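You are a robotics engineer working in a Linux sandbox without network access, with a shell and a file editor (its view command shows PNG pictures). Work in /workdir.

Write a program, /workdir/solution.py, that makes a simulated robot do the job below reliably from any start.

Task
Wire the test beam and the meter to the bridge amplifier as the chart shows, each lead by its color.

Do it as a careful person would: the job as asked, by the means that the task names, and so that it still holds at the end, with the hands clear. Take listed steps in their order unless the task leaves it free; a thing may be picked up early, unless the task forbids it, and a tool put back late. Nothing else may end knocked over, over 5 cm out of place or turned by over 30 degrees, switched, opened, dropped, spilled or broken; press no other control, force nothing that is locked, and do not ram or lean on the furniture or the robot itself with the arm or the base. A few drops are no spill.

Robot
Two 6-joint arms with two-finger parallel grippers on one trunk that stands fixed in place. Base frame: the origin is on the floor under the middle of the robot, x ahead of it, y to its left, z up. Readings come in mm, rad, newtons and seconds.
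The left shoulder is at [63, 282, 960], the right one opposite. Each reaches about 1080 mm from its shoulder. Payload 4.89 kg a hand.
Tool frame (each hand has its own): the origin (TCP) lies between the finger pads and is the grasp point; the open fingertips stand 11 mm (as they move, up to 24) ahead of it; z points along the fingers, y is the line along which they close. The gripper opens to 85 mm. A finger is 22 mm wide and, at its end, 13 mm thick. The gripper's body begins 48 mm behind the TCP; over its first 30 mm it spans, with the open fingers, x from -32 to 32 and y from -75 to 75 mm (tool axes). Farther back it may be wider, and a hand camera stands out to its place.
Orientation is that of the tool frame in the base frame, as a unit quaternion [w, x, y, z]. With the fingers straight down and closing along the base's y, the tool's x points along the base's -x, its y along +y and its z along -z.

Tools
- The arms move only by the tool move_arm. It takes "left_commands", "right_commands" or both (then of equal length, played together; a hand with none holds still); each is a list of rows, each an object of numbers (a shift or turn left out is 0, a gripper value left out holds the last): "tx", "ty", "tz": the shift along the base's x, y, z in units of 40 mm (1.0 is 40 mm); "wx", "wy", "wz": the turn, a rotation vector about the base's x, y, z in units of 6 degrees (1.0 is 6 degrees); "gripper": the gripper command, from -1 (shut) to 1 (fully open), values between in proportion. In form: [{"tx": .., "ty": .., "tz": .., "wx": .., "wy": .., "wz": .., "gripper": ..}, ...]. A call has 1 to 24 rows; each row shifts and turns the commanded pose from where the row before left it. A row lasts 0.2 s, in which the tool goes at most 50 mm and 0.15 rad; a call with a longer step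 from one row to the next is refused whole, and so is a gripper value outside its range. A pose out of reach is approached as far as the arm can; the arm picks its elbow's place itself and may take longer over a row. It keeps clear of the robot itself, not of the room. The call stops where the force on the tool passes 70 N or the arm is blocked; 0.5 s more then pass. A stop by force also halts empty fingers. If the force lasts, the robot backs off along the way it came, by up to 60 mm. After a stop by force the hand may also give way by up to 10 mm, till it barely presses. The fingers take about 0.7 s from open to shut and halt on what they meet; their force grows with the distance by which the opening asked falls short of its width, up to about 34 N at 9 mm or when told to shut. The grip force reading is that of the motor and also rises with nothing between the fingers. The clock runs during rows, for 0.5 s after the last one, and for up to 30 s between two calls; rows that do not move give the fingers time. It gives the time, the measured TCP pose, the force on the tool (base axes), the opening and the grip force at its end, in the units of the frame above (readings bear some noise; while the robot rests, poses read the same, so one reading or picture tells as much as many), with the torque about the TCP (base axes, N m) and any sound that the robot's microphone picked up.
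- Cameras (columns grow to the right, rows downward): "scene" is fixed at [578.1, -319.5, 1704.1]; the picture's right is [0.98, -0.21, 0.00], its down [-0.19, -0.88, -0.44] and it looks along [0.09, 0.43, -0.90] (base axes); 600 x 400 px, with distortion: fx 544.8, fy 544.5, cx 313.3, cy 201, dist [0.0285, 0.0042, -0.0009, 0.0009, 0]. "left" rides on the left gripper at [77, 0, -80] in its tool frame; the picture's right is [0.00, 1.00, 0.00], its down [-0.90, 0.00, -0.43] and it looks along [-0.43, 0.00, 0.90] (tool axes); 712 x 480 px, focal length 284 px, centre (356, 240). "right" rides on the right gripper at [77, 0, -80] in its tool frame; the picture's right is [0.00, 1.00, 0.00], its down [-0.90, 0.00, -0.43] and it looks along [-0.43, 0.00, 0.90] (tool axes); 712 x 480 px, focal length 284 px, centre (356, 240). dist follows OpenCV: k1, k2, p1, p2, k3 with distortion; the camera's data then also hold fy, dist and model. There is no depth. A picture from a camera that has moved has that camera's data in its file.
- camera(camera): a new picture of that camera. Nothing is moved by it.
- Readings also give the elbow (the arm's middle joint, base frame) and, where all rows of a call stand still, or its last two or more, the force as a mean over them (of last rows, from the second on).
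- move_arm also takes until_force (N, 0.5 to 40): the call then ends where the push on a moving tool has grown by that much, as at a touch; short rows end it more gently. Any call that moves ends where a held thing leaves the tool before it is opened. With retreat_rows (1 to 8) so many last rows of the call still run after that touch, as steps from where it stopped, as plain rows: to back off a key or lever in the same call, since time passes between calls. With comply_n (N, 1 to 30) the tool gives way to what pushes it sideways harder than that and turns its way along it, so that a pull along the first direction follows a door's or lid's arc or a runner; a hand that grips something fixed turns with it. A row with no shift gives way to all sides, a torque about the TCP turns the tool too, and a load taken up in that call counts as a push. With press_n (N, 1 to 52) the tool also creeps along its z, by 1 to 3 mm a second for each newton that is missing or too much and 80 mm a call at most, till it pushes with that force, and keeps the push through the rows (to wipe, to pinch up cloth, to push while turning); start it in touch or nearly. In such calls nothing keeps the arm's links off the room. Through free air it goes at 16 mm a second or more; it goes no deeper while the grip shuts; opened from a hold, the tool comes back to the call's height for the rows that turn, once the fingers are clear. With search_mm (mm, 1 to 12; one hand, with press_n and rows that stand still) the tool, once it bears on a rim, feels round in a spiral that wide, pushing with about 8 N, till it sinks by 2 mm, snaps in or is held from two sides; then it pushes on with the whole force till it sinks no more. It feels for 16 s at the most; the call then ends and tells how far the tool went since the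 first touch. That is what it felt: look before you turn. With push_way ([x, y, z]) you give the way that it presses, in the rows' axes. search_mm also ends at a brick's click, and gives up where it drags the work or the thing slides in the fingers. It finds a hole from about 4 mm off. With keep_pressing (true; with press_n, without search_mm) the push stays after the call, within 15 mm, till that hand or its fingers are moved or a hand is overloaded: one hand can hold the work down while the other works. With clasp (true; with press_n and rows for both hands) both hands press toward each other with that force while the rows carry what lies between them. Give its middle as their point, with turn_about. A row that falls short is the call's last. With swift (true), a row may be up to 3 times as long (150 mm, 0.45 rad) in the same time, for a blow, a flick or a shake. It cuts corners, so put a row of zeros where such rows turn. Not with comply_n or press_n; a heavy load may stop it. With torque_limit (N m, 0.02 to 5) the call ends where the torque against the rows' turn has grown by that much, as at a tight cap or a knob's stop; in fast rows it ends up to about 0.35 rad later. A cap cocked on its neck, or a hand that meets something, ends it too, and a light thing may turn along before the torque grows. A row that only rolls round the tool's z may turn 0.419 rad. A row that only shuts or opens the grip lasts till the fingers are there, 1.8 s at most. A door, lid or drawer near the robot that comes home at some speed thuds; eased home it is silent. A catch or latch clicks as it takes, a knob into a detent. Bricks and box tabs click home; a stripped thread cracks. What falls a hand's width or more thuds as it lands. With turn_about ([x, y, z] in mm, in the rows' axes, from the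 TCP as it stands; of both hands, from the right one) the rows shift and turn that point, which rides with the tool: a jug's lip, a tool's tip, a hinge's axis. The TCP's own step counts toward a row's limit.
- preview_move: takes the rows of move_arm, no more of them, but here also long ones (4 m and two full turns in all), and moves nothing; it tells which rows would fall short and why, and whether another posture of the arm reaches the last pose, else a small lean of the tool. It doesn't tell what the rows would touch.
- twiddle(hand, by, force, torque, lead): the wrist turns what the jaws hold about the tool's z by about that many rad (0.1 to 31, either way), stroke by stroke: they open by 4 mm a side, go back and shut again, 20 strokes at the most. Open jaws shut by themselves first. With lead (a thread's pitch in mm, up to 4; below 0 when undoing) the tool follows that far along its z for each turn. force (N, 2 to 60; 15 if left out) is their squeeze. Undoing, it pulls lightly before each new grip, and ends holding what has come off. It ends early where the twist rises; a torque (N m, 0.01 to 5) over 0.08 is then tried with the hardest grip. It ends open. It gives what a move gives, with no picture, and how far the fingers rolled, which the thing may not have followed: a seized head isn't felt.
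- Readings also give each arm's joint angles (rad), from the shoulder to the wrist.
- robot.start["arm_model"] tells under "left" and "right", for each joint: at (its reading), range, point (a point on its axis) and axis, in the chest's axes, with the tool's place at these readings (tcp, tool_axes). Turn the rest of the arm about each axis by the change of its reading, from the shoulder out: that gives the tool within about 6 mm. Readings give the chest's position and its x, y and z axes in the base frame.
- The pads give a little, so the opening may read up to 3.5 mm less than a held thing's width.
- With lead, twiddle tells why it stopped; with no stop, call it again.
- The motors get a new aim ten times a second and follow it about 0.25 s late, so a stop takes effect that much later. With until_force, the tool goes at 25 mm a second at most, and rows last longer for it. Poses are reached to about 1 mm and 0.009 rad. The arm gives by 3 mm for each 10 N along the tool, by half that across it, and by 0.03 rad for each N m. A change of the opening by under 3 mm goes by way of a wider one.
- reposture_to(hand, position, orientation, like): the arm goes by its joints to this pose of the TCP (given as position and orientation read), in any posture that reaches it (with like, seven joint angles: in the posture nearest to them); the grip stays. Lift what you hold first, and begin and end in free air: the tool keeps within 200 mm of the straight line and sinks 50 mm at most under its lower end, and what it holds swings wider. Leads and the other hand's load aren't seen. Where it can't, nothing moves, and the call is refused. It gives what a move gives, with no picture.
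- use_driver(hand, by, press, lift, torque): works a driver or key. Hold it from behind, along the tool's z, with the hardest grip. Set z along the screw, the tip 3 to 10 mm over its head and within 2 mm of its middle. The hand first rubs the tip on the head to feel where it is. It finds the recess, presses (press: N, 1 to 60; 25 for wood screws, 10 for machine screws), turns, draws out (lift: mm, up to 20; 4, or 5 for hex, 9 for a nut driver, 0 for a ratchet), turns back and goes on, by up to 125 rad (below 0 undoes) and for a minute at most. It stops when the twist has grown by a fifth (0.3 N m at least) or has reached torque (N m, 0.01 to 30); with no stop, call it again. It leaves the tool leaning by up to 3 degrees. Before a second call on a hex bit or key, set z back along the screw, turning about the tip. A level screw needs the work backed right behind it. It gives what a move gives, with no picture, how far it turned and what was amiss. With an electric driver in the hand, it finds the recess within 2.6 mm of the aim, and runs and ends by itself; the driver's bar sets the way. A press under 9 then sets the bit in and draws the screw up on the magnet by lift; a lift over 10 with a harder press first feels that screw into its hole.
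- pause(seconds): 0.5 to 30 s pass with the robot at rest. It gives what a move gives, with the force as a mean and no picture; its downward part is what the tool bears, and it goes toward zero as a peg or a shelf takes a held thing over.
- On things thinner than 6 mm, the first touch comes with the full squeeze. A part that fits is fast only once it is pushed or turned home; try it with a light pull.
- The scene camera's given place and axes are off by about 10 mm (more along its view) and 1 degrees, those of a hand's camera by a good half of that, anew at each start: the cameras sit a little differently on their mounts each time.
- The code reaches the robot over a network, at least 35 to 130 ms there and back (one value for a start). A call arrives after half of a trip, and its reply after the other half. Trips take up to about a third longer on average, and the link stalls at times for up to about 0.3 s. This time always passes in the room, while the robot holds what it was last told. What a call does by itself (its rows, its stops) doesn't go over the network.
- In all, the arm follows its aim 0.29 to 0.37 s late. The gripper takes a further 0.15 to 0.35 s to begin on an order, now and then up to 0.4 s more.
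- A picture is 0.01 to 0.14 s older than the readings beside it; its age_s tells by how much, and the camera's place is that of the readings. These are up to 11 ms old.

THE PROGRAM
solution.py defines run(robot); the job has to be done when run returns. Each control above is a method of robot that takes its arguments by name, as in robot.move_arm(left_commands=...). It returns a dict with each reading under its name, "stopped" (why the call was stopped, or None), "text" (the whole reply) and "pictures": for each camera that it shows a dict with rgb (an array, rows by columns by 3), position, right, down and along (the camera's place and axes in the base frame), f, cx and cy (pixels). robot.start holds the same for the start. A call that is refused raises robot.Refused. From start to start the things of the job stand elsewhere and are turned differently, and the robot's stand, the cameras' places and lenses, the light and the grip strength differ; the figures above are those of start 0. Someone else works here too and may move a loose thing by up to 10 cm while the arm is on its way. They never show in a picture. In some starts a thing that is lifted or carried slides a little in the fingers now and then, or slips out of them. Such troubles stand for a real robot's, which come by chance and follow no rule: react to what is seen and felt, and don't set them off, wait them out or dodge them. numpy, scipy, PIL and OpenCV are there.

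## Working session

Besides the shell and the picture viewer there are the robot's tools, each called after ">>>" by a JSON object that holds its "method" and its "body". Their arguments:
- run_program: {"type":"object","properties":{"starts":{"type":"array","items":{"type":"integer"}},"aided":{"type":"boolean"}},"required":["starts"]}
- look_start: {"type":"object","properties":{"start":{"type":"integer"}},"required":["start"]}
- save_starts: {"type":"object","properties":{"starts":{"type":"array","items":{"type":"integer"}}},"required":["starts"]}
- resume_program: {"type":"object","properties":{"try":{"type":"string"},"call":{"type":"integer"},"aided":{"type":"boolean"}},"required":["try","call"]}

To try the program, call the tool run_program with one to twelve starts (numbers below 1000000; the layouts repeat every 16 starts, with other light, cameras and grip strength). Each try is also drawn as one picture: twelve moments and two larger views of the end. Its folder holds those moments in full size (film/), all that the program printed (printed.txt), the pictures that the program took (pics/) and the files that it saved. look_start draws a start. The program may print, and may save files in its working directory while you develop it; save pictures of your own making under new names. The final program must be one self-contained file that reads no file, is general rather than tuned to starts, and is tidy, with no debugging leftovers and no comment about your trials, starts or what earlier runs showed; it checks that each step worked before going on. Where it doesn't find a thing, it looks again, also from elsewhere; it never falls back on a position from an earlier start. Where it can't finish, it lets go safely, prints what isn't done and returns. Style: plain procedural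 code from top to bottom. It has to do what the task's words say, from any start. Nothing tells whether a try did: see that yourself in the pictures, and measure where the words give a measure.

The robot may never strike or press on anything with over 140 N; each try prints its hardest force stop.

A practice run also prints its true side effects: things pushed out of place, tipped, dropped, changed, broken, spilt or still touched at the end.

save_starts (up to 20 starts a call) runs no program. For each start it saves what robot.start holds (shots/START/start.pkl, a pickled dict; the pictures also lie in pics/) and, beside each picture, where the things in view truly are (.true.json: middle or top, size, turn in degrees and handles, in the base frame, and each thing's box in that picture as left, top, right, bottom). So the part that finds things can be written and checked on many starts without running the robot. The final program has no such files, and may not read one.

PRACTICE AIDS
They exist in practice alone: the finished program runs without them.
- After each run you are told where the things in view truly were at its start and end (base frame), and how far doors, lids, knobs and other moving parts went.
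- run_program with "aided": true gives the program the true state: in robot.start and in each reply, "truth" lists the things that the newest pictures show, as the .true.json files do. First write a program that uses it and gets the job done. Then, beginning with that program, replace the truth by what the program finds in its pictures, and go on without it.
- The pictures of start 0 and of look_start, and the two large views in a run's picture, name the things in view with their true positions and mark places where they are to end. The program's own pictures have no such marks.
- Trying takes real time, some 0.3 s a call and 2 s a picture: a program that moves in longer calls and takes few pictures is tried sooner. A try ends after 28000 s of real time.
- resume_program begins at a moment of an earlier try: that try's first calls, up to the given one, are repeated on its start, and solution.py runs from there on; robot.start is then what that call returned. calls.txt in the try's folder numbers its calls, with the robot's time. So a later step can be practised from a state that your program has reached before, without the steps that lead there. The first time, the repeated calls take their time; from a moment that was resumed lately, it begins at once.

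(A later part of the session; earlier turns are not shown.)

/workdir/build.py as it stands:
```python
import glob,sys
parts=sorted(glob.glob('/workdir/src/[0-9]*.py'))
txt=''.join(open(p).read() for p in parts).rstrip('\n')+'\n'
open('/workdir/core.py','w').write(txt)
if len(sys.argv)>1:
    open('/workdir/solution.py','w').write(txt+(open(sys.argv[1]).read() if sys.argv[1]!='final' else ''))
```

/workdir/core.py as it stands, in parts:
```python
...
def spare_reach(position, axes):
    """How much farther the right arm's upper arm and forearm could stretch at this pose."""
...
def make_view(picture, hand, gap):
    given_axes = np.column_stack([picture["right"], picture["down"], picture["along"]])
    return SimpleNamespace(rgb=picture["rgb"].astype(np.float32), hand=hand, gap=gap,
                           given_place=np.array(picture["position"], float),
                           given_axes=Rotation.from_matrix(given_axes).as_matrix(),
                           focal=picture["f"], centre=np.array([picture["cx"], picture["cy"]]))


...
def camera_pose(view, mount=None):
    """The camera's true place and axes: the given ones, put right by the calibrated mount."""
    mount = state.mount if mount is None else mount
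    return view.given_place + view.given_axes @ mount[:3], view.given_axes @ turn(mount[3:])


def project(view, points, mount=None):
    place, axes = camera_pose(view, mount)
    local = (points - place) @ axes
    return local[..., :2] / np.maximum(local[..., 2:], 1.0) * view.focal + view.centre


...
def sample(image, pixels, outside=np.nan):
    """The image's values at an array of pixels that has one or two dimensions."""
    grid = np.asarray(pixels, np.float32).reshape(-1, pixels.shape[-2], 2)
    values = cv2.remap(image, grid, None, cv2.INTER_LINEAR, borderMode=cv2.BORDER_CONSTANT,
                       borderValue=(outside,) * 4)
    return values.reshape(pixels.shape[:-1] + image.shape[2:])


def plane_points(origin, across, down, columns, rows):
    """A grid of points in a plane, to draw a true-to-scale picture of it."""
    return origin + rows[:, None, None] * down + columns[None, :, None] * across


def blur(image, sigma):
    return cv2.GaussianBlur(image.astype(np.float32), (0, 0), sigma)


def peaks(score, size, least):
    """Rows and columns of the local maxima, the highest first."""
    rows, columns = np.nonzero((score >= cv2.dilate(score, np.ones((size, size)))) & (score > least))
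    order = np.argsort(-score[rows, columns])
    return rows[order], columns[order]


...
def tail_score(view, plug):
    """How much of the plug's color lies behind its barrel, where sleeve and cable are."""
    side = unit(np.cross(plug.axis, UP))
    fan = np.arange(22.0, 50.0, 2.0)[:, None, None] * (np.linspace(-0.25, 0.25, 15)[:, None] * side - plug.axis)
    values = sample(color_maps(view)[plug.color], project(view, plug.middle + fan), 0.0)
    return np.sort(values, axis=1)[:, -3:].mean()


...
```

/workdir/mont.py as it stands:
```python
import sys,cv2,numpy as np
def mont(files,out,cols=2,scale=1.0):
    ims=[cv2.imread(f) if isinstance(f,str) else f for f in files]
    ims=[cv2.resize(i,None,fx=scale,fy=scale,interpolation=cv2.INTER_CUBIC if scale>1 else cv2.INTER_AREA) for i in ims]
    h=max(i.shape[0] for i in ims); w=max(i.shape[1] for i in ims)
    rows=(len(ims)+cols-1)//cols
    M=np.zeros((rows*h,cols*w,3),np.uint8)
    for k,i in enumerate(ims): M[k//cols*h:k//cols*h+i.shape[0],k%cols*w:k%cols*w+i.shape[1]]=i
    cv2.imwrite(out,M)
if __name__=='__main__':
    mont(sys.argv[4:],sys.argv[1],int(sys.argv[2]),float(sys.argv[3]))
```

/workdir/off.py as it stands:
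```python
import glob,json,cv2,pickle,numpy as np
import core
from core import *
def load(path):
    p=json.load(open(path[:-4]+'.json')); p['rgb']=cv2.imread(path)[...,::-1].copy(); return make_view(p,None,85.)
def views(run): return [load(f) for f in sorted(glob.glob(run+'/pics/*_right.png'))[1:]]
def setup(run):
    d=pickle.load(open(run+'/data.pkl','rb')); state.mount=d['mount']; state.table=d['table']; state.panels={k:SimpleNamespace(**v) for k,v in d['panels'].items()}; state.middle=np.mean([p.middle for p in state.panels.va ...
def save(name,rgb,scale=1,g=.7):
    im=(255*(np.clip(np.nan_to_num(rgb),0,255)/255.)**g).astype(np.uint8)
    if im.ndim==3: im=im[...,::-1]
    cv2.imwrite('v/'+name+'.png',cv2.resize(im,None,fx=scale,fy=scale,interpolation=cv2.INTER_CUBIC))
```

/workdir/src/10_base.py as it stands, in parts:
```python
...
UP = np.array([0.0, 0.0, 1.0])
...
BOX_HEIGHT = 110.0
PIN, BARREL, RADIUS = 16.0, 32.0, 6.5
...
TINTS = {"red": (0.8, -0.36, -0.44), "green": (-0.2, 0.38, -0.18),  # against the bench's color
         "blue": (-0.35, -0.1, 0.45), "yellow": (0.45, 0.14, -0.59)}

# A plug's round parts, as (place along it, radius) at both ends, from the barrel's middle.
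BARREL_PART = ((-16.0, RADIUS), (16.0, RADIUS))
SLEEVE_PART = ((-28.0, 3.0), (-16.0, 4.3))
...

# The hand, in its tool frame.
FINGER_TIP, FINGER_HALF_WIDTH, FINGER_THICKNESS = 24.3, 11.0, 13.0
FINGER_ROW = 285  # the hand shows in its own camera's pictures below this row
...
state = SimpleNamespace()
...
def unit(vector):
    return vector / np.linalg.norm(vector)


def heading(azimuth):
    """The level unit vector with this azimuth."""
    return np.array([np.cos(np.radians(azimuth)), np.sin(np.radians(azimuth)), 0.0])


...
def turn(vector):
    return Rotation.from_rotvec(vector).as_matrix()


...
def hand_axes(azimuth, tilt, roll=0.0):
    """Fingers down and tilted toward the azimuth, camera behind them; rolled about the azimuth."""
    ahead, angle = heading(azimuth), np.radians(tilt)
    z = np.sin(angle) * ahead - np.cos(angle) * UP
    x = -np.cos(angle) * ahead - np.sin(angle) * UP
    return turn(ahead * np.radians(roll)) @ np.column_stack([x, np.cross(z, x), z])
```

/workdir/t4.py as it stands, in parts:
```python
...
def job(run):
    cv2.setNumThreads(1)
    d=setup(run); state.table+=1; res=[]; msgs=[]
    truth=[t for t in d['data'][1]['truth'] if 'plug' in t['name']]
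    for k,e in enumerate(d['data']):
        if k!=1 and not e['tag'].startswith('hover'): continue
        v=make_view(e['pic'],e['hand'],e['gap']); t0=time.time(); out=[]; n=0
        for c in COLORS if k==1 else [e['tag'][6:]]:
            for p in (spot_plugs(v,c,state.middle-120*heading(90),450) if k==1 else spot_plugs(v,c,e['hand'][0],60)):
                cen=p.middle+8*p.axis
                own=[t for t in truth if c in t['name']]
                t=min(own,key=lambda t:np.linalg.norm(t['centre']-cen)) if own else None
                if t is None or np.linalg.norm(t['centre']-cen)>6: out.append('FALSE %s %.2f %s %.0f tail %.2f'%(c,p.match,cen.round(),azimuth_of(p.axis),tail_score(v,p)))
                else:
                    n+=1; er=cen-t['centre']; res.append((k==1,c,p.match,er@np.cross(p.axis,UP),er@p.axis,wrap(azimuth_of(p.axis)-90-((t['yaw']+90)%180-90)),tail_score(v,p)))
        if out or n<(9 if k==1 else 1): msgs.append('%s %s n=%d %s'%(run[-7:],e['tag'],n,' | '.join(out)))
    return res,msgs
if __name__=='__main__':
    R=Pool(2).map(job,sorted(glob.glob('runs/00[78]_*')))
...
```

View /workdir/v/m.png

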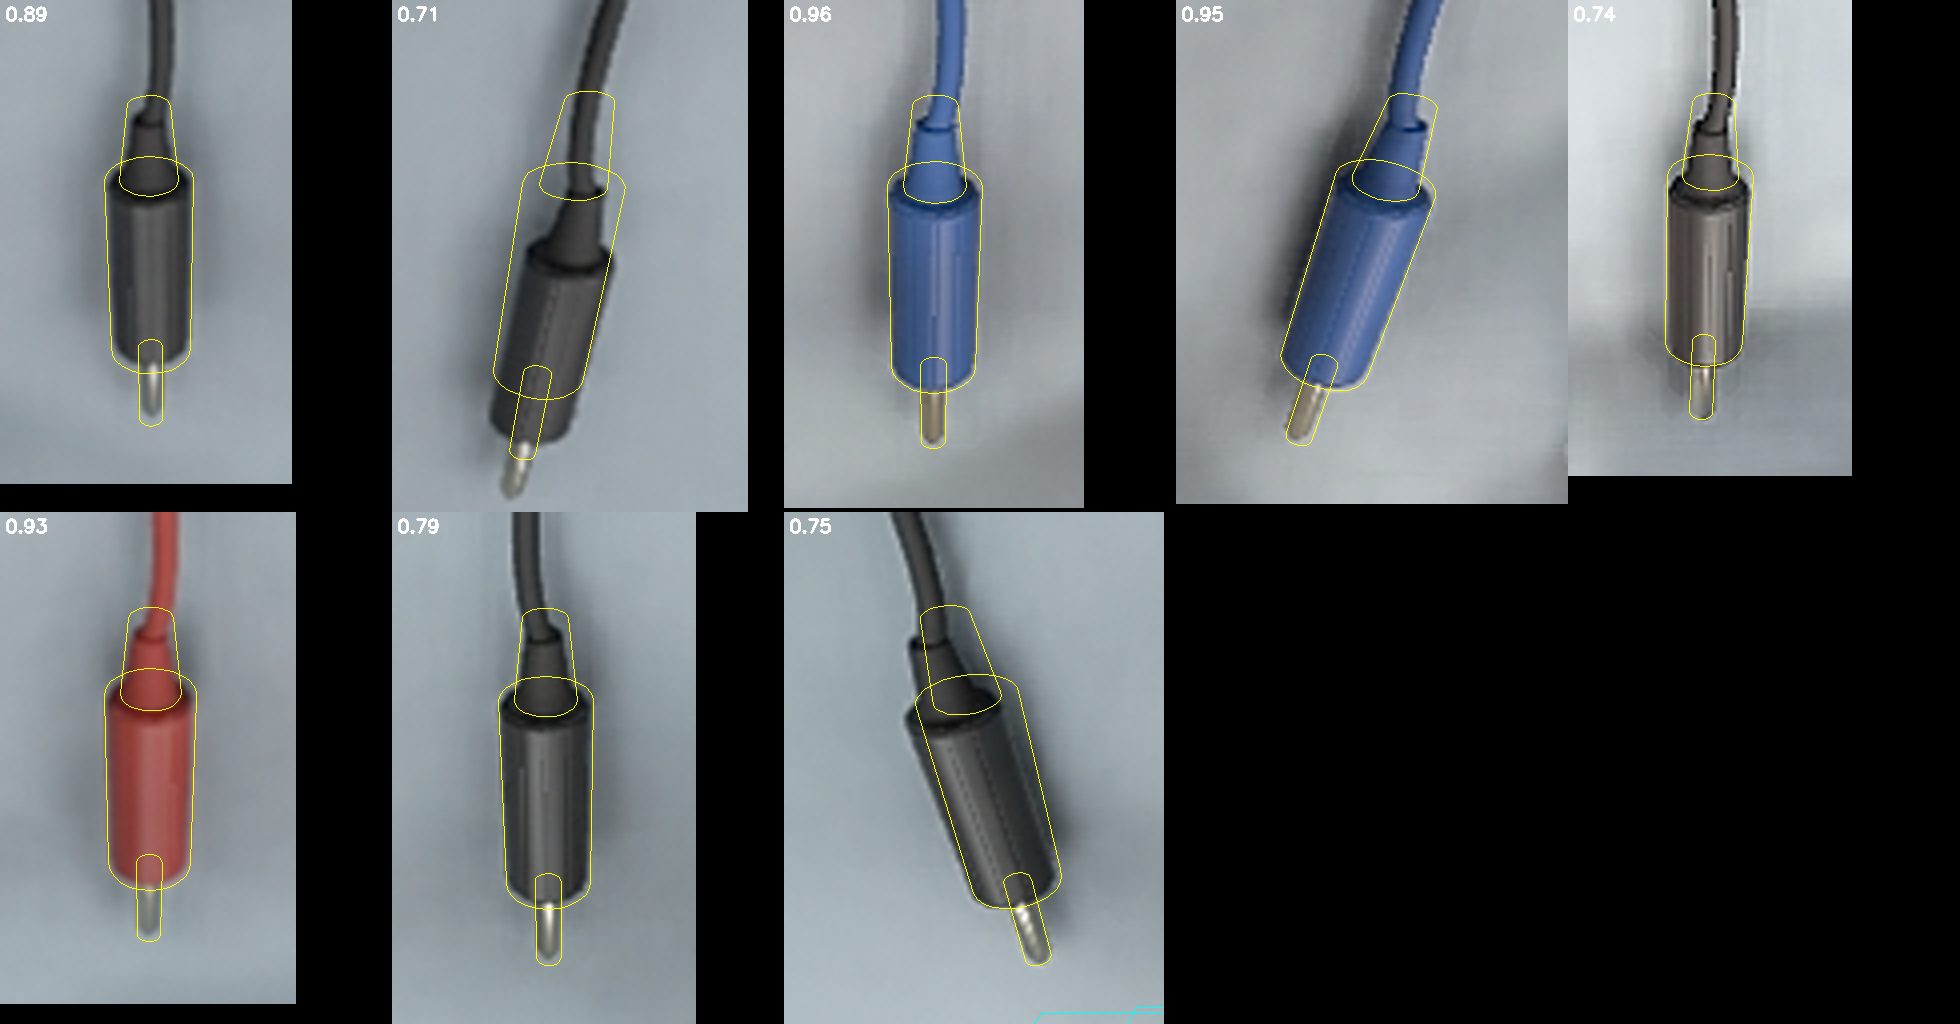

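```bash
cd /workdir && cat > src/50_plugs.py <<'EOF'


# ---------------------------------------------------------------- plugs in pictures

def ramp(values, zero, one):
    return np.clip((values - zero) / (one - zero), 0.0, 1.0).astype(np.float32)


def bench_color(view):
    """The bench's color in this picture, taken from in front of the panels."""
    ahead = heading(state.azimuth)
    grid = plane_points(np.r_[state.middle[:2], state.table], np.cross(ahead, UP), -ahead,
                        np.arange(-300.0, 340.0, 3.0), np.arange(30.0, 200.0, 3.0))
    pixels = project(view, grid)
    colors = sample(view.rgb, pixels)[pixels[..., 1] < FINGER_ROW]
    colors = colors[~np.isnan(colors[:, 0])]
    if len(colors) < 100:
        colors = view.rgb[:FINGER_ROW:4, ::4].reshape(-1, 3)
    brightness = colors.sum(1)
    return np.median(colors[brightness >= np.percentile(brightness, 40)], axis=0)


def finger_mask(view):
    """1 where the fingers and their knuckles may show, else 0."""
    place, axes = view.hand
    mask = np.zeros(view.rgb.shape[:2], np.float32)
    for xs, ys, zs in (((-11.5, 11.5), (-0.3, 8.0), (-14.0, FINGER_TIP + 0.5)),
                       ((-12.0, 12.0), (4.0, 17.0), (-20.0, FINGER_TIP - 2.0)),
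                       ((-22.0, 22.0), (1.0, 70.0), (-45.0, -14.0))):
        for side in (-1, 1):
            corners = np.array([[x, side * (view.gap / 2 + y), z] for x in xs for y in ys for z in zs])
            pixels = project(view, place + corners @ axes.T)
            cv2.fillConvexPoly(mask, cv2.convexHull(np.int32(np.round(pixels))), 1.0)
    return mask


def add_color_maps(view):
    """For each lead's color, view.likeness grades the pixels and view.maps sorts them, 0 to 1."""
    ratio = blur(view.rgb, 0.6) / bench_color(view)
    light = ratio.mean(2)
    tint = (ratio - light[..., None]) / (light[..., None] + 0.03)
    strength = np.linalg.norm(tint, axis=2) + 1e-6
    view.clear = 1 - finger_mask(view)
    view.likeness = {"black": -np.log(light + 0.02)}
    view.maps = {"black": ramp(ratio.max(2), 0.68, 0.42) * ramp(strength, 0.45, 0.3) * view.clear}
    for color, typical in TINTS.items():
        along = tint @ unit(np.array(typical, np.float32))
        view.likeness[color] = along / np.float32(np.linalg.norm(typical))
        view.maps[color] = (ramp(view.likeness[color], 0.15, 0.6) * ramp(along / strength, 0.7, 0.88)
                            * ramp(light, 0.04, 0.1) * view.clear)
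    return view


def silhouette(view, plug):
    """Points on the plug's outline, their outward normals and their weights."""
    sight = unit(plug.middle - camera_pose(view)[0])
    side = unit(np.cross(plug.axis, sight))
    onward = np.cross(sight, side)
    bulge = np.cross(plug.axis, side) * np.sign(np.cross(plug.axis, side) @ onward)
    rows = []
    for sign in (-1, 1):
        for along in np.linspace(-14.0, 14.0, 15):
            rows.append((along * plug.axis + sign * RADIUS * side, sign * side, 1.0))
        for along, radius in np.linspace((-21.5, 3.2), (-25.0, 2.7), 3):
            rows.append((along * plug.axis + sign * radius * side, sign * side, 1.0))
        for end, angles in ((1, (25, 37, 49, 61)), (-1, (20, 30, 40))):
            for angle in np.radians(angles):
                rim = sign * np.cos(angle) * side + end * np.sin(angle) * bulge
                normal = sign * np.cos(angle) * (bulge @ onward) * side + end * np.sin(angle) * onward
                rows.append((end * 15.6 * plug.axis + 6.1 * rim, unit(normal), 2.0))
    return [np.array(column) for column in zip(*rows)]


def fit_plug(view, plug, ways, hinge, spans):
    """Shift the plug along two ways and turn it about the hinge till its outline meets edges."""
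    ticks = np.linspace(-1.0, 1.0, 13)
    for shrink in (1.0, 0.35, 0.12):
        points, normals, weights = silhouette(view, plug)
        half_step = 1.1 * np.linalg.norm(plug.middle - camera_pose(view)[0]) / view.focal * (1 + shrink / 2)
        turns = turn(np.radians(ticks[::2, None] * spans[2] * shrink) * hinge)
        shifts = (ticks[:, None, None] * spans[0] * ways[0] + ticks[:, None] * spans[1] * ways[1]) * shrink
        shifts = shifts.reshape(-1, 3)
        values, visible = [], 1.0
        for outline in (points - half_step * normals, points + half_step * normals):
            turned = np.einsum("tij,pj->tpi", turns, outline)
            pixels = project(view, plug.middle + shifts[:, None, None] + turned).reshape(-1, len(points), 2)
            values.append(sample(view.likeness[plug.color], pixels, 0.0))
            visible = visible * sample(view.clear, pixels, 0.0)
        scores = (np.tanh((values[0] - values[1]) / 0.6) * visible) @ weights / weights.sum()
        best_shift, best_turn = divmod(scores.argmax(), len(turns))
        plug = SimpleNamespace(color=plug.color, middle=plug.middle + shifts[best_shift],
                               axis=turns[best_turn] @ plug.axis, edges=scores.max())
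    return plug


def color_share(view, plug, alongs, sides):
    """The share of the plug's color in a patch about it."""
    grid = plane_points(plug.middle, unit(np.cross(plug.axis, UP)), plug.axis, np.array(sides), np.array(alongs))
    return sample(view.maps[plug.color], project(view, grid), 0.0)


def plug_match(view, plug):
    """About 1 if there is a barrel with free sides, a sleeve behind it and none before it."""
    alongs, reach = np.linspace(-14.0, 14.0, 15), np.linspace(21.0, 33.0, 7)
    barrel = color_share(view, plug, alongs, [-4.0, -2.0, 0.0, 2.0, 4.0]).mean()
    beside = color_share(view, plug, alongs, [-13.0, -11.0, 11.0, 13.0]).mean()
    behind = color_share(view, plug, -reach, [-2.0, -1.0, 0.0, 1.0, 2.0]).mean()
    before = color_share(view, plug, reach + 4.0, [-4.0, -2.0, 0.0, 2.0, 4.0]).mean()
    return 0.5 * barrel + 0.25 * behind + 0.5 * plug.edges - 0.4 * beside - 0.25 * before


def spot_plugs(view, color, around, reach):
    """The plugs of this color that lie on the bench within reach of a point, the plainest first."""
    step = 1.5
    ticks = np.arange(-reach, reach, step)
    grid = plane_points(np.r_[around[:2], state.table + RADIUS], heading(0), heading(90), ticks, ticks)
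    plan = sample(view.maps[color], project(view, grid), 0.0)
    plan[(grid - state.middle) @ heading(state.azimuth) > 0.0] = 0
    x, y = np.meshgrid(*[np.arange(-20, 21) * step] * 2)
    azimuths, scores = np.arange(0, 180, 15), []
    for ahead in map(heading, azimuths):
        along, side = np.abs(x * ahead[0] + y * ahead[1]), np.abs(y * ahead[0] - x * ahead[1])
        barrel = (along < BARREL / 2) & (side < RADIUS - 1)
        about = (along < BARREL / 2 + 10) & (side > RADIUS + 2) & (side < RADIUS + 8)
        kernel = np.float32(barrel / barrel.sum() - about / about.sum())
        scores.append(cv2.filter2D(plan, -1, kernel, borderType=cv2.BORDER_CONSTANT))
    plugs = []
    for row, column in list(zip(*peaks(np.max(scores, axis=0), 9, 0.35)))[:10]:
        ahead = heading(azimuths[np.argmax([score[row, column] for score in scores])])
        for axis in (ahead, -ahead):
            guess = SimpleNamespace(color=color, middle=grid[row, column] + 2.0 * axis, axis=axis)
            plugs.append(fit_plug(view, guess, (axis, np.cross(axis, UP)), UP, (9.0, 4.5, 15.0)))
            plugs[-1].match = plug_match(view, plugs[-1])
    kept = []
    for plug in sorted(plugs, key=lambda each: -each.match):
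        if plug.match > 0.6 and not any(overlap(plug, other) for other in kept):
            kept.append(plug)
    return kept


def overlap(plug, other):
    """Whether two sightings would take up the same room."""
    spans = [each.middle + np.linspace(-14.0, 14.0, 8)[:, None] * each.axis for each in (plug, other)]
    return np.linalg.norm(spans[0][:, None] - spans[1], axis=2).min() < 9.0
EOF
python3 - <<'EOF'
p='/workdir/src/10_base.py'; s=open(p).read()
old=s[s.index("\n# A plug's round parts"):s.index("\n# The hand, in its")]
s=s.replace(old,"")
open(p,'w').write(s)
p='/workdir/t4.py'; s=open(p).read()
s=s.replace("v=make_view(e['pic'],e['hand'],e['gap'])","v=add_color_maps(make_view(e['pic'],e['hand'],e['gap']))").replace("tail_score(v,p)","p.edges").replace("tail","edges")
open(p,'w').write(s)
EOF
python3 build.py; time python3 t4.py
```

```text
start16 over n=9 FALSE red 0.65 [888.  15. 746.] 97 edges 0.69 | FALSE yellow 0.69 [530. -26. 746.] 117 edges 0.89 | FALSE yellow 0.68 [594.   6. 746.] 116 edges 0.88 | FALSE black 0.90 [967. 105. 746.] -2 edges 0.63 | FALSE black 0.86 [299.  23. 746.] 94 edges 0.61 | FALSE black 0.77 [297. -52. 746.] -100 edges 0.57 | FALSE black 0.68 [240.  35. 746.] 111 edges 0.30
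start17 over n=9 FALSE red 0.71 [841.   9. 747.] 82 edges 0.69 | FALSE black 0.83 [247.  28. 747.] 99 edges 0.62 | FALSE black 0.83 [247. -55. 747.] -98 edges 0.62 | FALSE black 0.80 [917. 103. 747.] -1 edges 0.54
start17 hover black n=1 FALSE black 0.79 [397. -36. 747.] 127 edges 0.48
start18 over n=9 FALSE red 0.69 [811. -82. 746.] 87 edges 0.68 | FALSE yellow 0.61 [421. -97. 746.] 88 edges 0.76 | FALSE black 0.85 [201.   1. 746.] 92 edges 0.61 | FALSE black 0.81 [198. -92. 746.] -98 edges 0.61 | FALSE black 0.80 [ 169. -143.  746.] -92 edges 0.37 | FALSE black 0.76 [833.   3. 746.] -175 edges 0.57
start19 over n=9 FALSE red 0.73 [821. -91. 746.] 86 edges 0.75 | FALSE black 0.87 [ 200. -116.  746.] -94 edges 0.64 | FALSE black 0.85 [834. -49. 746.] -174 edges 0.63 | FALSE black 0.83 [ 167. -196.  746.] -93 edges 0.37
start19 hover black n=1 FALSE black 0.74 [ 312. -137.  746.] 73 edges 0.42
start20 over n=9 FALSE black 0.84 [ 348. -126.  747.] -96 edges 0.62
start20 hover black n=1 FALSE black 0.61 [ 479. -220.  747.] -75 edges 0.27
start21 over n=9 FALSE red 0.61 [881.  39. 746.] 89 edges 0.67 | FALSE black 0.84 [298.  27. 746.] -13 edges 0.59 | FALSE black 0.84 [298. -50. 746.] -97 edges 0.63 | FALSE black 0.82 [967. 104. 746.] -2 edges 0.57
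start22 over n=9 FALSE red 0.74 [819. -42. 746.] 92 edges 0.74 | FALSE yellow 0.69 [ 590. -135.  746.] 103 edges 0.90 | FALSE yellow 0.69 [ 522. -149.  746.] 102 edges 0.90 | FALSE black 0.85 [ 169. -172.  746.] -91 edges 0.42 | FALSE black 0.85 [199.   1. 746.] 94 edges 0.60 | FALSE black 0.82 [866.   4. 746.] -1 edges 0.60 | FALSE black 0.82 [198. -94. 746.] -99 edges 0.61
start22 hover black n=1 FALSE black 0.70 [347. -81. 746.] 70 edges 0.42
start23 over n=9 FALSE red 0.69 [ 879. -130.  746.] 91 edges 0.64 | FALSE black 0.86 [ 249. -118.  746.] -93 edges 0.62 | FALSE black 0.81 [918. -46. 746.] -2 edges 0.53
start24 over n=9 FALSE red 0.71 [896. -84. 746.] 89 edges 0.68 | FALSE black 0.86 [297. -16. 746.] -19 edges 0.61 | FALSE black 0.85 [296. -95. 746.] 2 edges 0.59 | FALSE black 0.82 [968.   5. 746.] -2 edges 0.57
start25 over n=9 FALSE red 0.69 [938.  23. 746.] 90 edges 0.65 | FALSE black 0.86 [346.  18. 746.] -12 edges 0.62 | FALSE black 0.84 [347. -52. 746.] -97 edges 0.60 | FALSE black 0.83 [1017.  103.  746.] -2 edges 0.57 | FALSE black 0.64 [319. -55. 746.] -62 edges 0.37 | FALSE black 0.63 [275.  29. 746.] 117 edges 0.36
start26 over n=9 FALSE red 0.74 [968. -72. 747.] 84 edges 0.73 | FALSE black 0.85 [347. -26. 747.] -18 edges 0.60 | FALSE black 0.85 [347. -98. 747.] 2 edges 0.60 | FALSE black 0.84 [1017.    3.  747.] -2 edges 0.58 | FALSE black 0.67 [254.   3. 747.] 162 edges 0.52
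start27 over n=9 FALSE red 0.61 [840.  16. 746.] 85 edges 0.70 | FALSE yellow 0.67 [567.  44. 746.] 88 edges 0.85 | FALSE black 0.86 [248. -54. 746.] -96 edges 0.62 | FALSE black 0.80 [883. 103. 746.] -175 edges 0.62
start28 over n=8 FALSE red 0.67 [ 863. -136.  746.] 90 edges 0.63 | FALSE black 0.85 [ 299. -124.  746.] -95 edges 0.61 | FALSE black 0.81 [967. -46. 746.] -1 edges 0.55 | FALSE black 0.76 [ 463. -130.  746.] -113 edges 0.40
start28 hover black n=1 FALSE black 0.88 [ 464. -117.  746.] -126 edges 0.59
start30 over n=9 FALSE red 0.72 [939.   6. 746.] 88 edges 0.73 | FALSE yellow 0.70 [ 748. -126.  746.] 86 edges 0.89 | FALSE yellow 0.67 [ 677. -122.  746.] 87 edges 0.89 | FALSE black 0.87 [1017.   53.  746.] -2 edges 0.60 | FALSE black 0.85 [350.  -6. 746.] 92 edges 0.61 | FALSE black 0.84 [348. -75. 746.] -97 edges 0.61 | FALSE black 0.71 [282.  14. 746.] 166 edges 0.46 | FALSE black 0.66 [325. -75. 746.] -57 edges 0.22
True red 28 match min 1.02 mean [ 0.1 -0.3 -0.1] sd [0.7 0.7 0.4] max [1.4 1.8 0.9] edges min 0.71
True green 28 match min 0.99 mean [-0.4 -0.3 -0.3] sd [0.8 0.8 0.4] max [2.2 2.1 0.9] edges min 0.69
True blue 28 match min 1.02 mean [-0.1 -0.5  0.1] sd [0.7 0.7 0.5] max [1.6 1.7 0.9] edges min 0.70
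True yellow 14 match min 1.14 mean [-0.6 -0.3 -0.3] sd [0.8 0.8 0.5] max [2.  1.8 1. ] edges min 0.83
True black 27 match min 0.99 mean [ 0.5 -0.2  0.1] sd [0.8 0.6 0.5] max [1.9 1.5 1.4] edges min 0.78
False red 12 match min 1.00 mean [ 0.  -0.6  0.2] sd [0.6 0.7 0.5] max [1.3 1.5 1.2] edges min 0.62
False blue 13 match min 0.94 mean [-0.4 -1.4  0.2] sd [0.7 1.  0.2] max [1.2 4.4 0.4] edges min 0.57
False yellow 5 match min 1.06 mean [-0.2 -0.4  0.3] sd [0.8 0.6 0.4] max [1.2 0.9 0.8] edges min 0.71
False black 18 match min 0.83 mean [-0.1 -1.1  0.9] sd [0.8 0.4 3.3] max [ 1.9  1.7 13.2] edges min 0.50
real	0m48.888s
user	1m24.608s
sys	0m1.616s
```

```bash
cd /workdir && python3 - <<'EOF'
p='/workdir/src/50_plugs.py'; s=open(p).read()
old=s[s.index("def plug_match"):s.index("def spot_plugs")]
new='''def plug_match(view, plug):
    """Up to 1, for a sharp-edged barrel with free sides, a sleeve behind it and none before it."""
    alongs, reach = np.linspace(-14.0, 14.0, 15), np.linspace(21.0, 33.0, 7)
    barrel = color_share(view, plug, alongs, [-4.0, -2.0, 0.0, 2.0, 4.0]).mean()
    beside = color_share(view, plug, alongs, [-14.0, 14.0]).mean(0).max()
    behind = color_share(view, plug, -reach, [-2.0, -1.0, 0.0, 1.0, 2.0]).mean()
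    before = color_share(view, plug, reach + 4.0, [-4.0, -2.0, 0.0, 2.0, 4.0]).mean()
    return (min(barrel / 0.85, 1.0) * min(0.2 + plug.edges, 1.0) * (1 - 0.6 * beside)
            * (0.7 + 0.3 * behind) * (1 - 0.3 * before))


'''
s=s.replace(old,new).replace("plug.match > 0.6","plug.match > 0.4")
open(p,'w').write(s)
EOF
python3 build.py; cat > t5.py <<'EOF'
from off import *
from mont import mont
import sys
def overlay(v,ps,centre,half=45,scale=4,mapc=None):
    c=project(v,centre).astype(int); c0=np.maximum(c-half,0); c1=c+half
    im=(255*(v.rgb[c0[1]:c1[1],c0[0]:c1[0],::-1]/255)**.7).astype(np.uint8)
    if mapc: im=np.hstack([im,np.repeat(np.uint8(255*v.maps[mapc][c0[1]:c1[1],c0[0]:c1[0],None]),3,2)])
    im=cv2.resize(im,None,fx=scale,fy=scale,interpolation=cv2.INTER_CUBIC)
    for k,p in enumerate(ps):
        for q in (project(v,p.middle+silhouette(v,p)[0])-c0+.5)*scale-.5: cv2.circle(im,tuple(int(x) for x in q.round()),1,(0,255,255),-1)
        cv2.putText(im,'%.2f %.2f'%(getattr(p,'match',0),getattr(p,'edges',0)),(5,20+20*k),0,.6,(0,0,255),2)
    return im
if __name__=='__main__':
    ims=[]
    for run,tag,col,at in [('007_start17','hover black','black',(400,-45)),('008_start19','hover black','black',(312,-140)),('008_start22','hover black','black',(347,-85)),('008_start28','over','black',(463,-130)),('008_start28','hover black','black',(463,-130)),('008_start30','hover blue','blue',(743,-41))]:
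        d=setup('runs/'+run); state.table+=1
        for e in d['data']:
            if e['tag']==tag:
                v=add_color_maps(make_view(e['pic'],e['hand'],e['gap'])); at=np.r_[at,746.]
                ims.append(overlay(v,spot_plugs(v,col,at,45),at,mapc=col,scale=3))
                break
    mont(ims,'v/m.png',3)
EOF
python3 t5.py; python3 t4.py
```

```text
start16 over n=9 FALSE black 0.72 [967. 105. 746.] -2 edges 0.63
start17 over n=9 FALSE red 0.44 [841.   9. 747.] 82 edges 0.69 | FALSE black 0.60 [917. 103. 747.] -1 edges 0.54
start17 hover black n=1 FALSE black 0.54 [397. -36. 747.] 127 edges 0.48
start18 over n=9 FALSE red 0.42 [811. -82. 746.] 87 edges 0.68 | FALSE black 0.50 [833.   3. 746.] -175 edges 0.57 | FALSE black 0.50 [ 169. -143.  746.] -92 edges 0.37
start19 over n=9 FALSE red 0.46 [821. -91. 746.] 86 edges 0.75 | FALSE black 0.57 [834. -49. 746.] -174 edges 0.63 | FALSE black 0.47 [ 167. -196.  746.] -93 edges 0.37
start19 hover black n=1 FALSE black 0.44 [ 312. -137.  746.] 73 edges 0.42
start21 over n=9 FALSE black 0.62 [967. 104. 746.] -2 edges 0.57
start22 over n=9 FALSE red 0.47 [819. -42. 746.] 92 edges 0.74 | FALSE black 0.60 [ 169. -172.  746.] -91 edges 0.42 | FALSE black 0.56 [866.   4. 746.] -1 edges 0.60
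start22 hover black n=1 FALSE black 0.48 [347. -81. 746.] 70 edges 0.42
start23 over n=9 FALSE red 0.42 [ 879. -130.  746.] 91 edges 0.64 | FALSE black 0.57 [918. -46. 746.] -2 edges 0.53
start24 over n=9 FALSE red 0.44 [896. -84. 746.] 89 edges 0.68 | FALSE black 0.61 [968.   5. 746.] -2 edges 0.57
start25 over n=9 FALSE red 0.42 [938.  23. 746.] 90 edges 0.65 | FALSE black 0.62 [1017.  103.  746.] -2 edges 0.57
start26 over n=9 FALSE red 0.47 [968. -72. 747.] 84 edges 0.73 | FALSE black 0.64 [1017.    3.  747.] -2 edges 0.58
start27 over n=9 FALSE black 0.54 [883. 103. 746.] -175 edges 0.62
start28 over n=8 FALSE red 0.40 [ 863. -136.  746.] 90 edges 0.63 | FALSE black 0.60 [967. -46. 746.] -1 edges 0.55 | FALSE black 0.46 [ 463. -130.  746.] -113 edges 0.40
start28 hover black n=1 FALSE black 0.66 [ 464. -117.  746.] -126 edges 0.59
start30 over n=9 FALSE red 0.45 [939.   6. 746.] 88 edges 0.73 | FALSE black 0.68 [1017.   53.  746.] -2 edges 0.60
True red 28 match min 0.82 mean [ 0.1 -0.3 -0.1] sd [0.7 0.7 0.4] max [1.4 1.8 0.9] edges min 0.71
True green 28 match min 0.78 mean [-0.4 -0.3 -0.3] sd [0.8 0.8 0.4] max [2.2 2.1 0.9] edges min 0.69
True blue 28 match min 0.81 mean [-0.1 -0.5  0.1] sd [0.7 0.7 0.5] max [1.6 1.7 0.9] edges min 0.70
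True yellow 14 match min 0.97 mean [-0.6 -0.3 -0.3] sd [0.8 0.8 0.5] max [2.  1.8 1. ] edges min 0.83
True black 27 match min 0.63 mean [ 0.5 -0.2  0.1] sd [0.8 0.6 0.5] max [1.9 1.5 1.4] edges min 0.78
False red 12 match min 0.76 mean [ 0.  -0.6  0.2] sd [0.6 0.7 0.5] max [1.3 1.5 1.2] edges min 0.62
False blue 13 match min 0.68 mean [-0.4 -1.4  0.2] sd [0.7 1.  0.2] max [1.2 4.4 0.4] edges min 0.57
False yellow 5 match min 0.86 mean [-0.2 -0.4  0.3] sd [0.8 0.6 0.4] max [1.2 0.9 0.8] edges min 0.71
False black 18 match min 0.61 mean [-0.1 -1.1  0.9] sd [0.8 0.4 3.3] max [ 1.9  1.7 13.2] edges min 0.50
```

View /workdir/v/m.png

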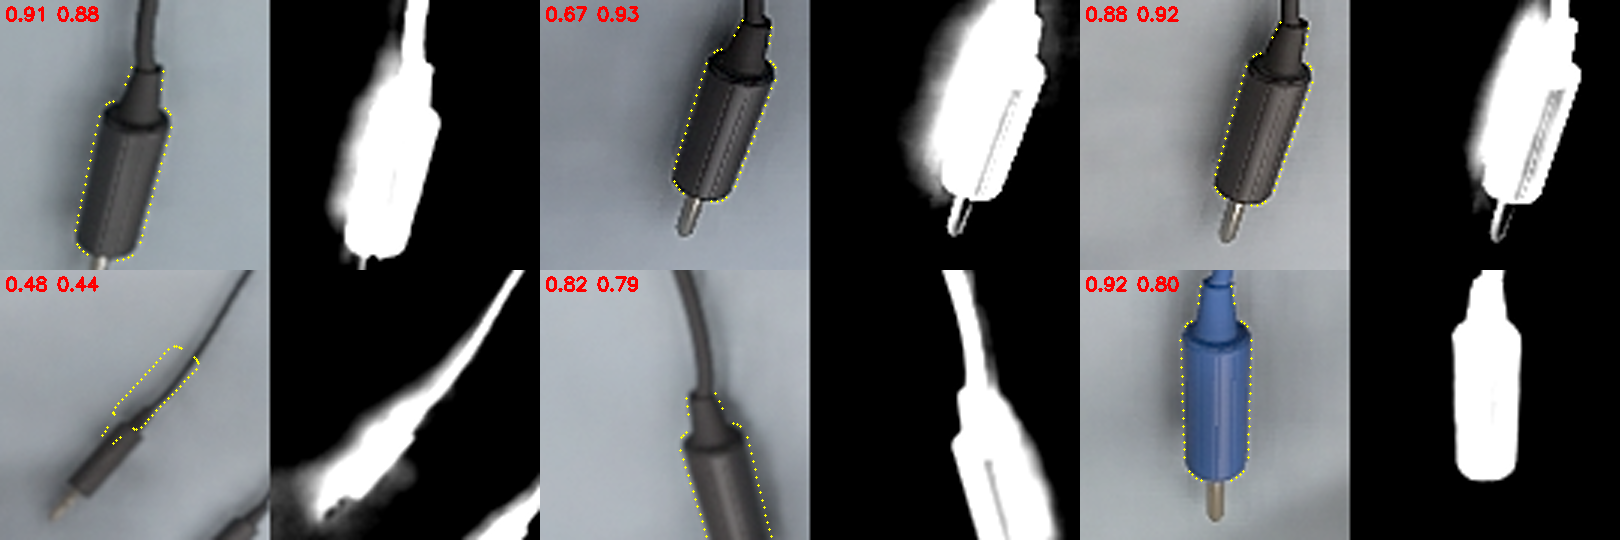

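```bash
cd /workdir && python3 - <<'EOF'
p='/workdir/src/50_plugs.py'; s=open(p).read()
old=s[s.index("    for color, typical in TINTS.items():"):s.index("def silhouette")]
new='''    alongs = {color: tint @ unit(np.array(typical, np.float32)) for color, typical in TINTS.items()}
    closest = np.max(list(alongs.values()), axis=0)
    for color, along in alongs.items():
        view.likeness[color] = along / np.float32(np.linalg.norm(TINTS[color]))
        view.maps[color] = (ramp(view.likeness[color], 0.15, 0.6) * ramp(along / strength, 0.7, 0.88)
                            * (along == closest) * ramp(light, 0.04, 0.1) * view.clear)
    return view


'''
s=s.replace(old,new)
old=s[s.index("def spot_plugs"):s.index("    kept = []")]
new='''def spot_plugs(view, color, around, reach):
    """The plugs of this color that lie on the bench within reach of a point, the plainest first."""
    step = 1.5
    ticks = np.arange(-reach - 30.0, reach + 30.0, step)
    grid = plane_points(np.r_[around[:2], state.table + RADIUS], heading(0), heading(90), ticks, ticks)
    pixels = project(view, grid)
    share, likeness = sample(view.maps[color], pixels, 0.0), sample(view.likeness[color], pixels, 0.0)
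    x, y = np.meshgrid(*[np.arange(-14, 15) * step] * 2)
    azimuths, scores = np.arange(0, 180, 12), []
    for ahead in map(heading, azimuths):
        alongside = ramp(np.abs(x * ahead[0] + y * ahead[1]), BARREL / 2 + 1, BARREL / 2 - 1)
        side = y * ahead[0] - x * ahead[1]
        bands = {middle: alongside * ramp(np.abs(side - middle), 2.5, 1.0) for middle in (-10, -4, 0, 4, 10)}
        bands = {middle: band / band.sum() for middle, band in bands.items()}
        edges = [cv2.filter2D(likeness, -1, bands[sign * 4] - bands[sign * 10]) for sign in (-1, 1)]
        filled = cv2.filter2D(share, -1, (bands[-4] + bands[0] + bands[4]) / 3)
        scores.append(np.minimum(*edges) * filled)
    score = np.max(scores, axis=0) * (clearance_to_boxes(grid) > RADIUS)
    plugs = []
    for row, column in list(zip(*peaks(score, 9, 0.12)))[:10]:
        ahead = heading(azimuths[np.argmax([each[row, column] for each in scores])])
        for axis in (ahead, -ahead):
            guess = SimpleNamespace(color=color, middle=grid[row, column], axis=axis)
            plugs.append(fit_plug(view, guess, (axis, np.cross(axis, UP)), UP, (9.0, 4.5, 15.0)))
            plugs[-1].match = plug_match(view, plugs[-1])
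'''
s=s.replace(old,new)
s=s.replace("plug.match > 0.4 and not any","plug.match > 0.5 and not any")
s=s.replace("def spot_plugs",'''def clearance_to_boxes(points):
    """How far points are from the room that the beam, the amplifier and the meter take up."""
    ahead, across = heading(state.azimuth), heading(state.azimuth - 90.0)
    before = (state.middle - points) @ ahead
    left_of = (state.panels["beam"].middle - points) @ across - 85.0
    return np.maximum(np.maximum(before, left_of), points[..., 2] - state.table - BOX_HEIGHT)


def spot_plugs''')
open(p,'w').write(s)
EOF
sed -i 's/e\[.hand.\]\[0\],60/e["hand"][0],70/' t4.py; python3 build.py; time python3 t4.py
```

```text
start16 over n=9 FALSE black 0.63 [171. 140. 746.] -90 edges 0.47 | FALSE black 0.62 [410. 181. 746.] 168 edges 0.64
start17 over n=9 FALSE black 0.69 [1067.   97.  747.] -90 edges 0.53 | FALSE black 0.65 [364. 180. 747.] 170 edges 0.65
start18 over n=9 FALSE black 0.64 [343. 355. 746.] 104 edges 0.90 | FALSE black 0.61 [313.  82. 746.] 170 edges 0.56
start19 over n=9 FALSE black 0.72 [1017.  -51.  746.] -89 edges 0.53 | FALSE black 0.52 [321.  27. 746.] -178 edges 0.58
start20 over n=9 FALSE black 0.75 [1167.  -48.  747.] -93 edges 0.61 | FALSE black 0.64 [470.  27. 747.] 178 edges 0.63
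start21 over n=9 FALSE black 0.67 [410. 180. 746.] 169 edges 0.59 | FALSE black 0.63 [443. 379. 746.] -172 edges 0.59 | FALSE black 0.60 [172. 149. 746.] -89 edges 0.45
start22 over n=9 FALSE black 0.59 [315.  78. 746.] 172 edges 0.64 | FALSE black 0.50 [349. 318. 746.] 169 edges 0.49
start23 over n=9 FALSE black 0.67 [1069.  -47.  746.] -89 edges 0.57 | FALSE black 0.61 [372.  29. 746.] 180 edges 0.59
start24 over n=9 FALSE black 0.56 [171.  47. 746.] -88 edges 0.46
start25 over n=9 FALSE black 0.74 [1166.  102.  746.] -90 edges 0.62 | FALSE black 0.54 [469. 179. 746.] 177 edges 0.67
start26 over n=9 FALSE black 0.56 [462.  79. 747.] 169 edges 0.61
start27 over n=9 FALSE black 0.62 [363. 179. 746.] 170 edges 0.60 | FALSE black 0.60 [1065.  103.  746.] -94 edges 0.63
start28 over n=9 FALSE black 0.76 [1119.  -49.  746.] -93 edges 0.61 | FALSE black 0.61 [419.  29. 746.] 176 edges 0.60
start30 over n=9 FALSE black 0.69 [461. 131. 746.] 169 edges 0.62 | FALSE black 0.64 [254. 213. 746.] -27 edges 0.69
True red 28 match min 0.82 mean [ 0.  -0.2 -0.1] sd [0.7 0.7 0.4] max [1.5 1.9 1.2] edges min 0.71
True green 28 match min 0.78 mean [-0.4 -0.3 -0.4] sd [0.8 0.8 0.4] max [2.1 2.2 1. ] edges min 0.69
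True blue 28 match min 0.81 mean [-0.1 -0.4  0.1] sd [0.8 0.7 0.4] max [1.7 1.6 1. ] edges min 0.70
True yellow 14 match min 0.97 mean [-0.6 -0.2 -0.3] sd [0.8 0.9 0.4] max [2.  1.9 0.8] edges min 0.83
True black 28 match min 0.60 mean [ 0.5 -0.2  0.1] sd [0.8 0.6 0.6] max [2.  1.6 1.4] edges min 0.78
False red 22 match min 0.76 mean [ 0.1 -0.7  0.3] sd [0.6 0.7 0.6] max [1.3 1.8 1.4] edges min 0.62
False blue 21 match min 0.87 mean [-0.2 -1.1  0.4] sd [0.7 0.5 0.4] max [1.2 2.  1.2] edges min 0.74
False yellow 5 match min 0.86 mean [-0.2 -0.4  0.3] sd [0.8 0.6 0.3] max [1.2 1.  0.6] edges min 0.71
False black 28 match min 0.67 mean [-0.2 -1.   0.1] sd [0.8 0.6 0.5] max [1.5 1.7 1. ] edges min 0.71
real	1m20.974s
user	2m17.840s
sys	0m2.944s
```

```bash
cd /workdir && cat > t6.py <<'EOF'
from off import *
for k in range(16):
    st=pickle.load(open(f'shots/{k}/start.pkl','rb')); state.robot=SimpleNamespace(start=st)
    tr={}
    for f in glob.glob(f'shots/{k}/*.true.json')+glob.glob(f'shots/{k}/pics/*.true.json'):
        j=json.load(open(f)); j=j if isinstance(j,list) else j.get('things',j)
        for t in j: tr[(t['name'],tuple(t.get('centre',[])))]=t
    amp=[t for t in tr.values() if 'mplifier' in t['name']]
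    pl=[t for t in tr.values() if 'plug' in t['name']]
    out=[]
    for t in sorted(pl,key=lambda t:-t['centre'][0])[:3]:
        az=90+((t['yaw']+90)%180-90); m=np.array(t['centre'])-heading(az)*16+UP*21
        out.append('%s %s %.0f: %s'%(t['name'][:3],t['centre'][:2],az,[int(spare_reach(m,hand_axes(az+d,ti))) for ti,d in((15,0),(25,0),(15,-30),(30,-30))]))
    print(k,len(pl),' | '.join(out))
for x,y in ((880,105),(880,55),(830,105),(844,105),(880,-45)):
    m=np.array([x,y-24,807.]); print(x,y,[(ti,r,int(spare_reach(m,hand_axes(90,ti,r)))) for ti in (15,25) for r in (0,-10,-20)])
print(hand_axes(90,15,-20)[:,2])
EOF
python3 t6.py
```

```text
0 9 yel [890.0, 14.0] 97: [14, 24, 41, 80] | gre [850.0, 22.0] 103: [39, 47, 68, 104] | gre [781.0, 5.0] 103: [110, 118, 138, 176]
1 9 yel [842.0, 10.0] 82: [78, 99, 98, 144] | gre [805.0, 23.0] 99: [85, 96, 112, 152] | gre [735.0, 11.0] 99: [154, 166, 181, 221]
2 9 yel [810.0, -82.0] 88: [136, 150, 161, 203] | gre [747.0, -58.0] 105: [164, 169, 195, 229] | gre [678.0, -76.0] 105: [236, 241, 266, 301]
3 9 yel [821.0, -89.0] 86: [130, 145, 155, 198] | gre [753.0, -90.0] 87: [194, 210, 219, 262] | gre [681.0, -87.0] 87: [262, 279, 286, 330]
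4 9 yel [947.0, -103.0] 82: [17, 33, 42, 84] | gre [878.0, -97.0] 94: [67, 75, 95, 132] | gre [807.0, -102.0] 94: [137, 146, 165, 203]
5 9 yel [882.0, 39.0] 90: [20, 36, 43, 86] | gre [833.0, 39.0] 109: [39, 43, 69, 102] | gre [765.0, 17.0] 109: [111, 115, 141, 175]
6 9 yel [819.0, -42.0] 92: [108, 121, 134, 175] | gre [736.0, -68.0] 123: [152, 142, 186, 204] | gre [676.0, -106.0] 123: [223, 212, 257, 274]
7 9 yel [879.0, -130.0] 91: [79, 88, 107, 145] | gre [781.0, -138.0] 98: [167, 172, 197, 232] | gre [710.0, -148.0] 98: [239, 244, 269, 305]
8 9 yel [896.0, -85.0] 89: [53, 65, 79, 119] | gre [861.0, -61.0] 90: [78, 91, 104, 144] | gre [789.0, -60.0] 90: [146, 160, 171, 213]
9 9 yel [939.0, 24.0] 91: [-27, -13, -2, 38] | gre [896.0, -6.0] 54: [60, 91, 67, 116] | blu [839.0, -56.0] 34: [142, 177, 138, 183]
10 9 yel [969.0, -71.0] 84: [-15, 0, 9, 51] | gre [904.0, -64.0] 97: [28, 35, 57, 93] | gre [833.0, -73.0] 97: [99, 107, 127, 164]
11 9 yel [842.0, 16.0] 86: [71, 90, 93, 138] | gre [804.0, -3.0] 72: [129, 155, 145, 193] | gre [736.0, 19.0] 72: [180, 208, 194, 243]
12 9 yel [863.0, -135.0] 90: [97, 107, 125, 163] | gre [825.0, -155.0] 68: [167, 190, 185, 233] | blu [800.0, -117.0] 100: [140, 144, 170, 204]
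13 9 yel [917.0, -123.0] 98: [30, 34, 61, 93] | gre [857.0, -107.0] 93: [92, 101, 120, 157] | gre [786.0, -111.0] 93: [162, 171, 190, 228]
14 9 yel [940.0, 7.0] 89: [-19, -4, 4, 46] | gre [895.0, -5.0] 92: [23, 36, 48, 89] | gre [824.0, -7.0] 92: [90, 104, 115, 157]
15 9 yel [933.0, -99.0] 92: [17, 26, 45, 82] | gre [894.0, -107.0] 94: [54, 62, 83, 119] | gre [823.0, -112.0] 94: [125, 133, 153, 191]
880 105 [(15, 0, -6), (15, -10, 27), (15, -20, 58), (25, 0, 12), (25, -10, 44), (25, -20, 72)]
880 55 [(15, 0, 16), (15, -10, 51), (15, -20, 83), (25, 0, 33), (25, -10, 66), (25, -20, 95)]
830 105 [(15, 0, 37), (15, -10, 71), (15, -20, 101), (25, 0, 57), (25, -10, 88), (25, -20, 116)]
844 105 [(15, 0, 25), (15, -10, 59), (15, -20, 89), (25, 0, 44), (25, -10, 76), (25, -20, 103)]
880 -45 [(15, 0, 54), (15, -10, 92), (15, -20, 126), (25, 0, 68), (25, -10, 103), (25, -20, 134)]
[ 0.33036609  0.25881905 -0.90767337]
```

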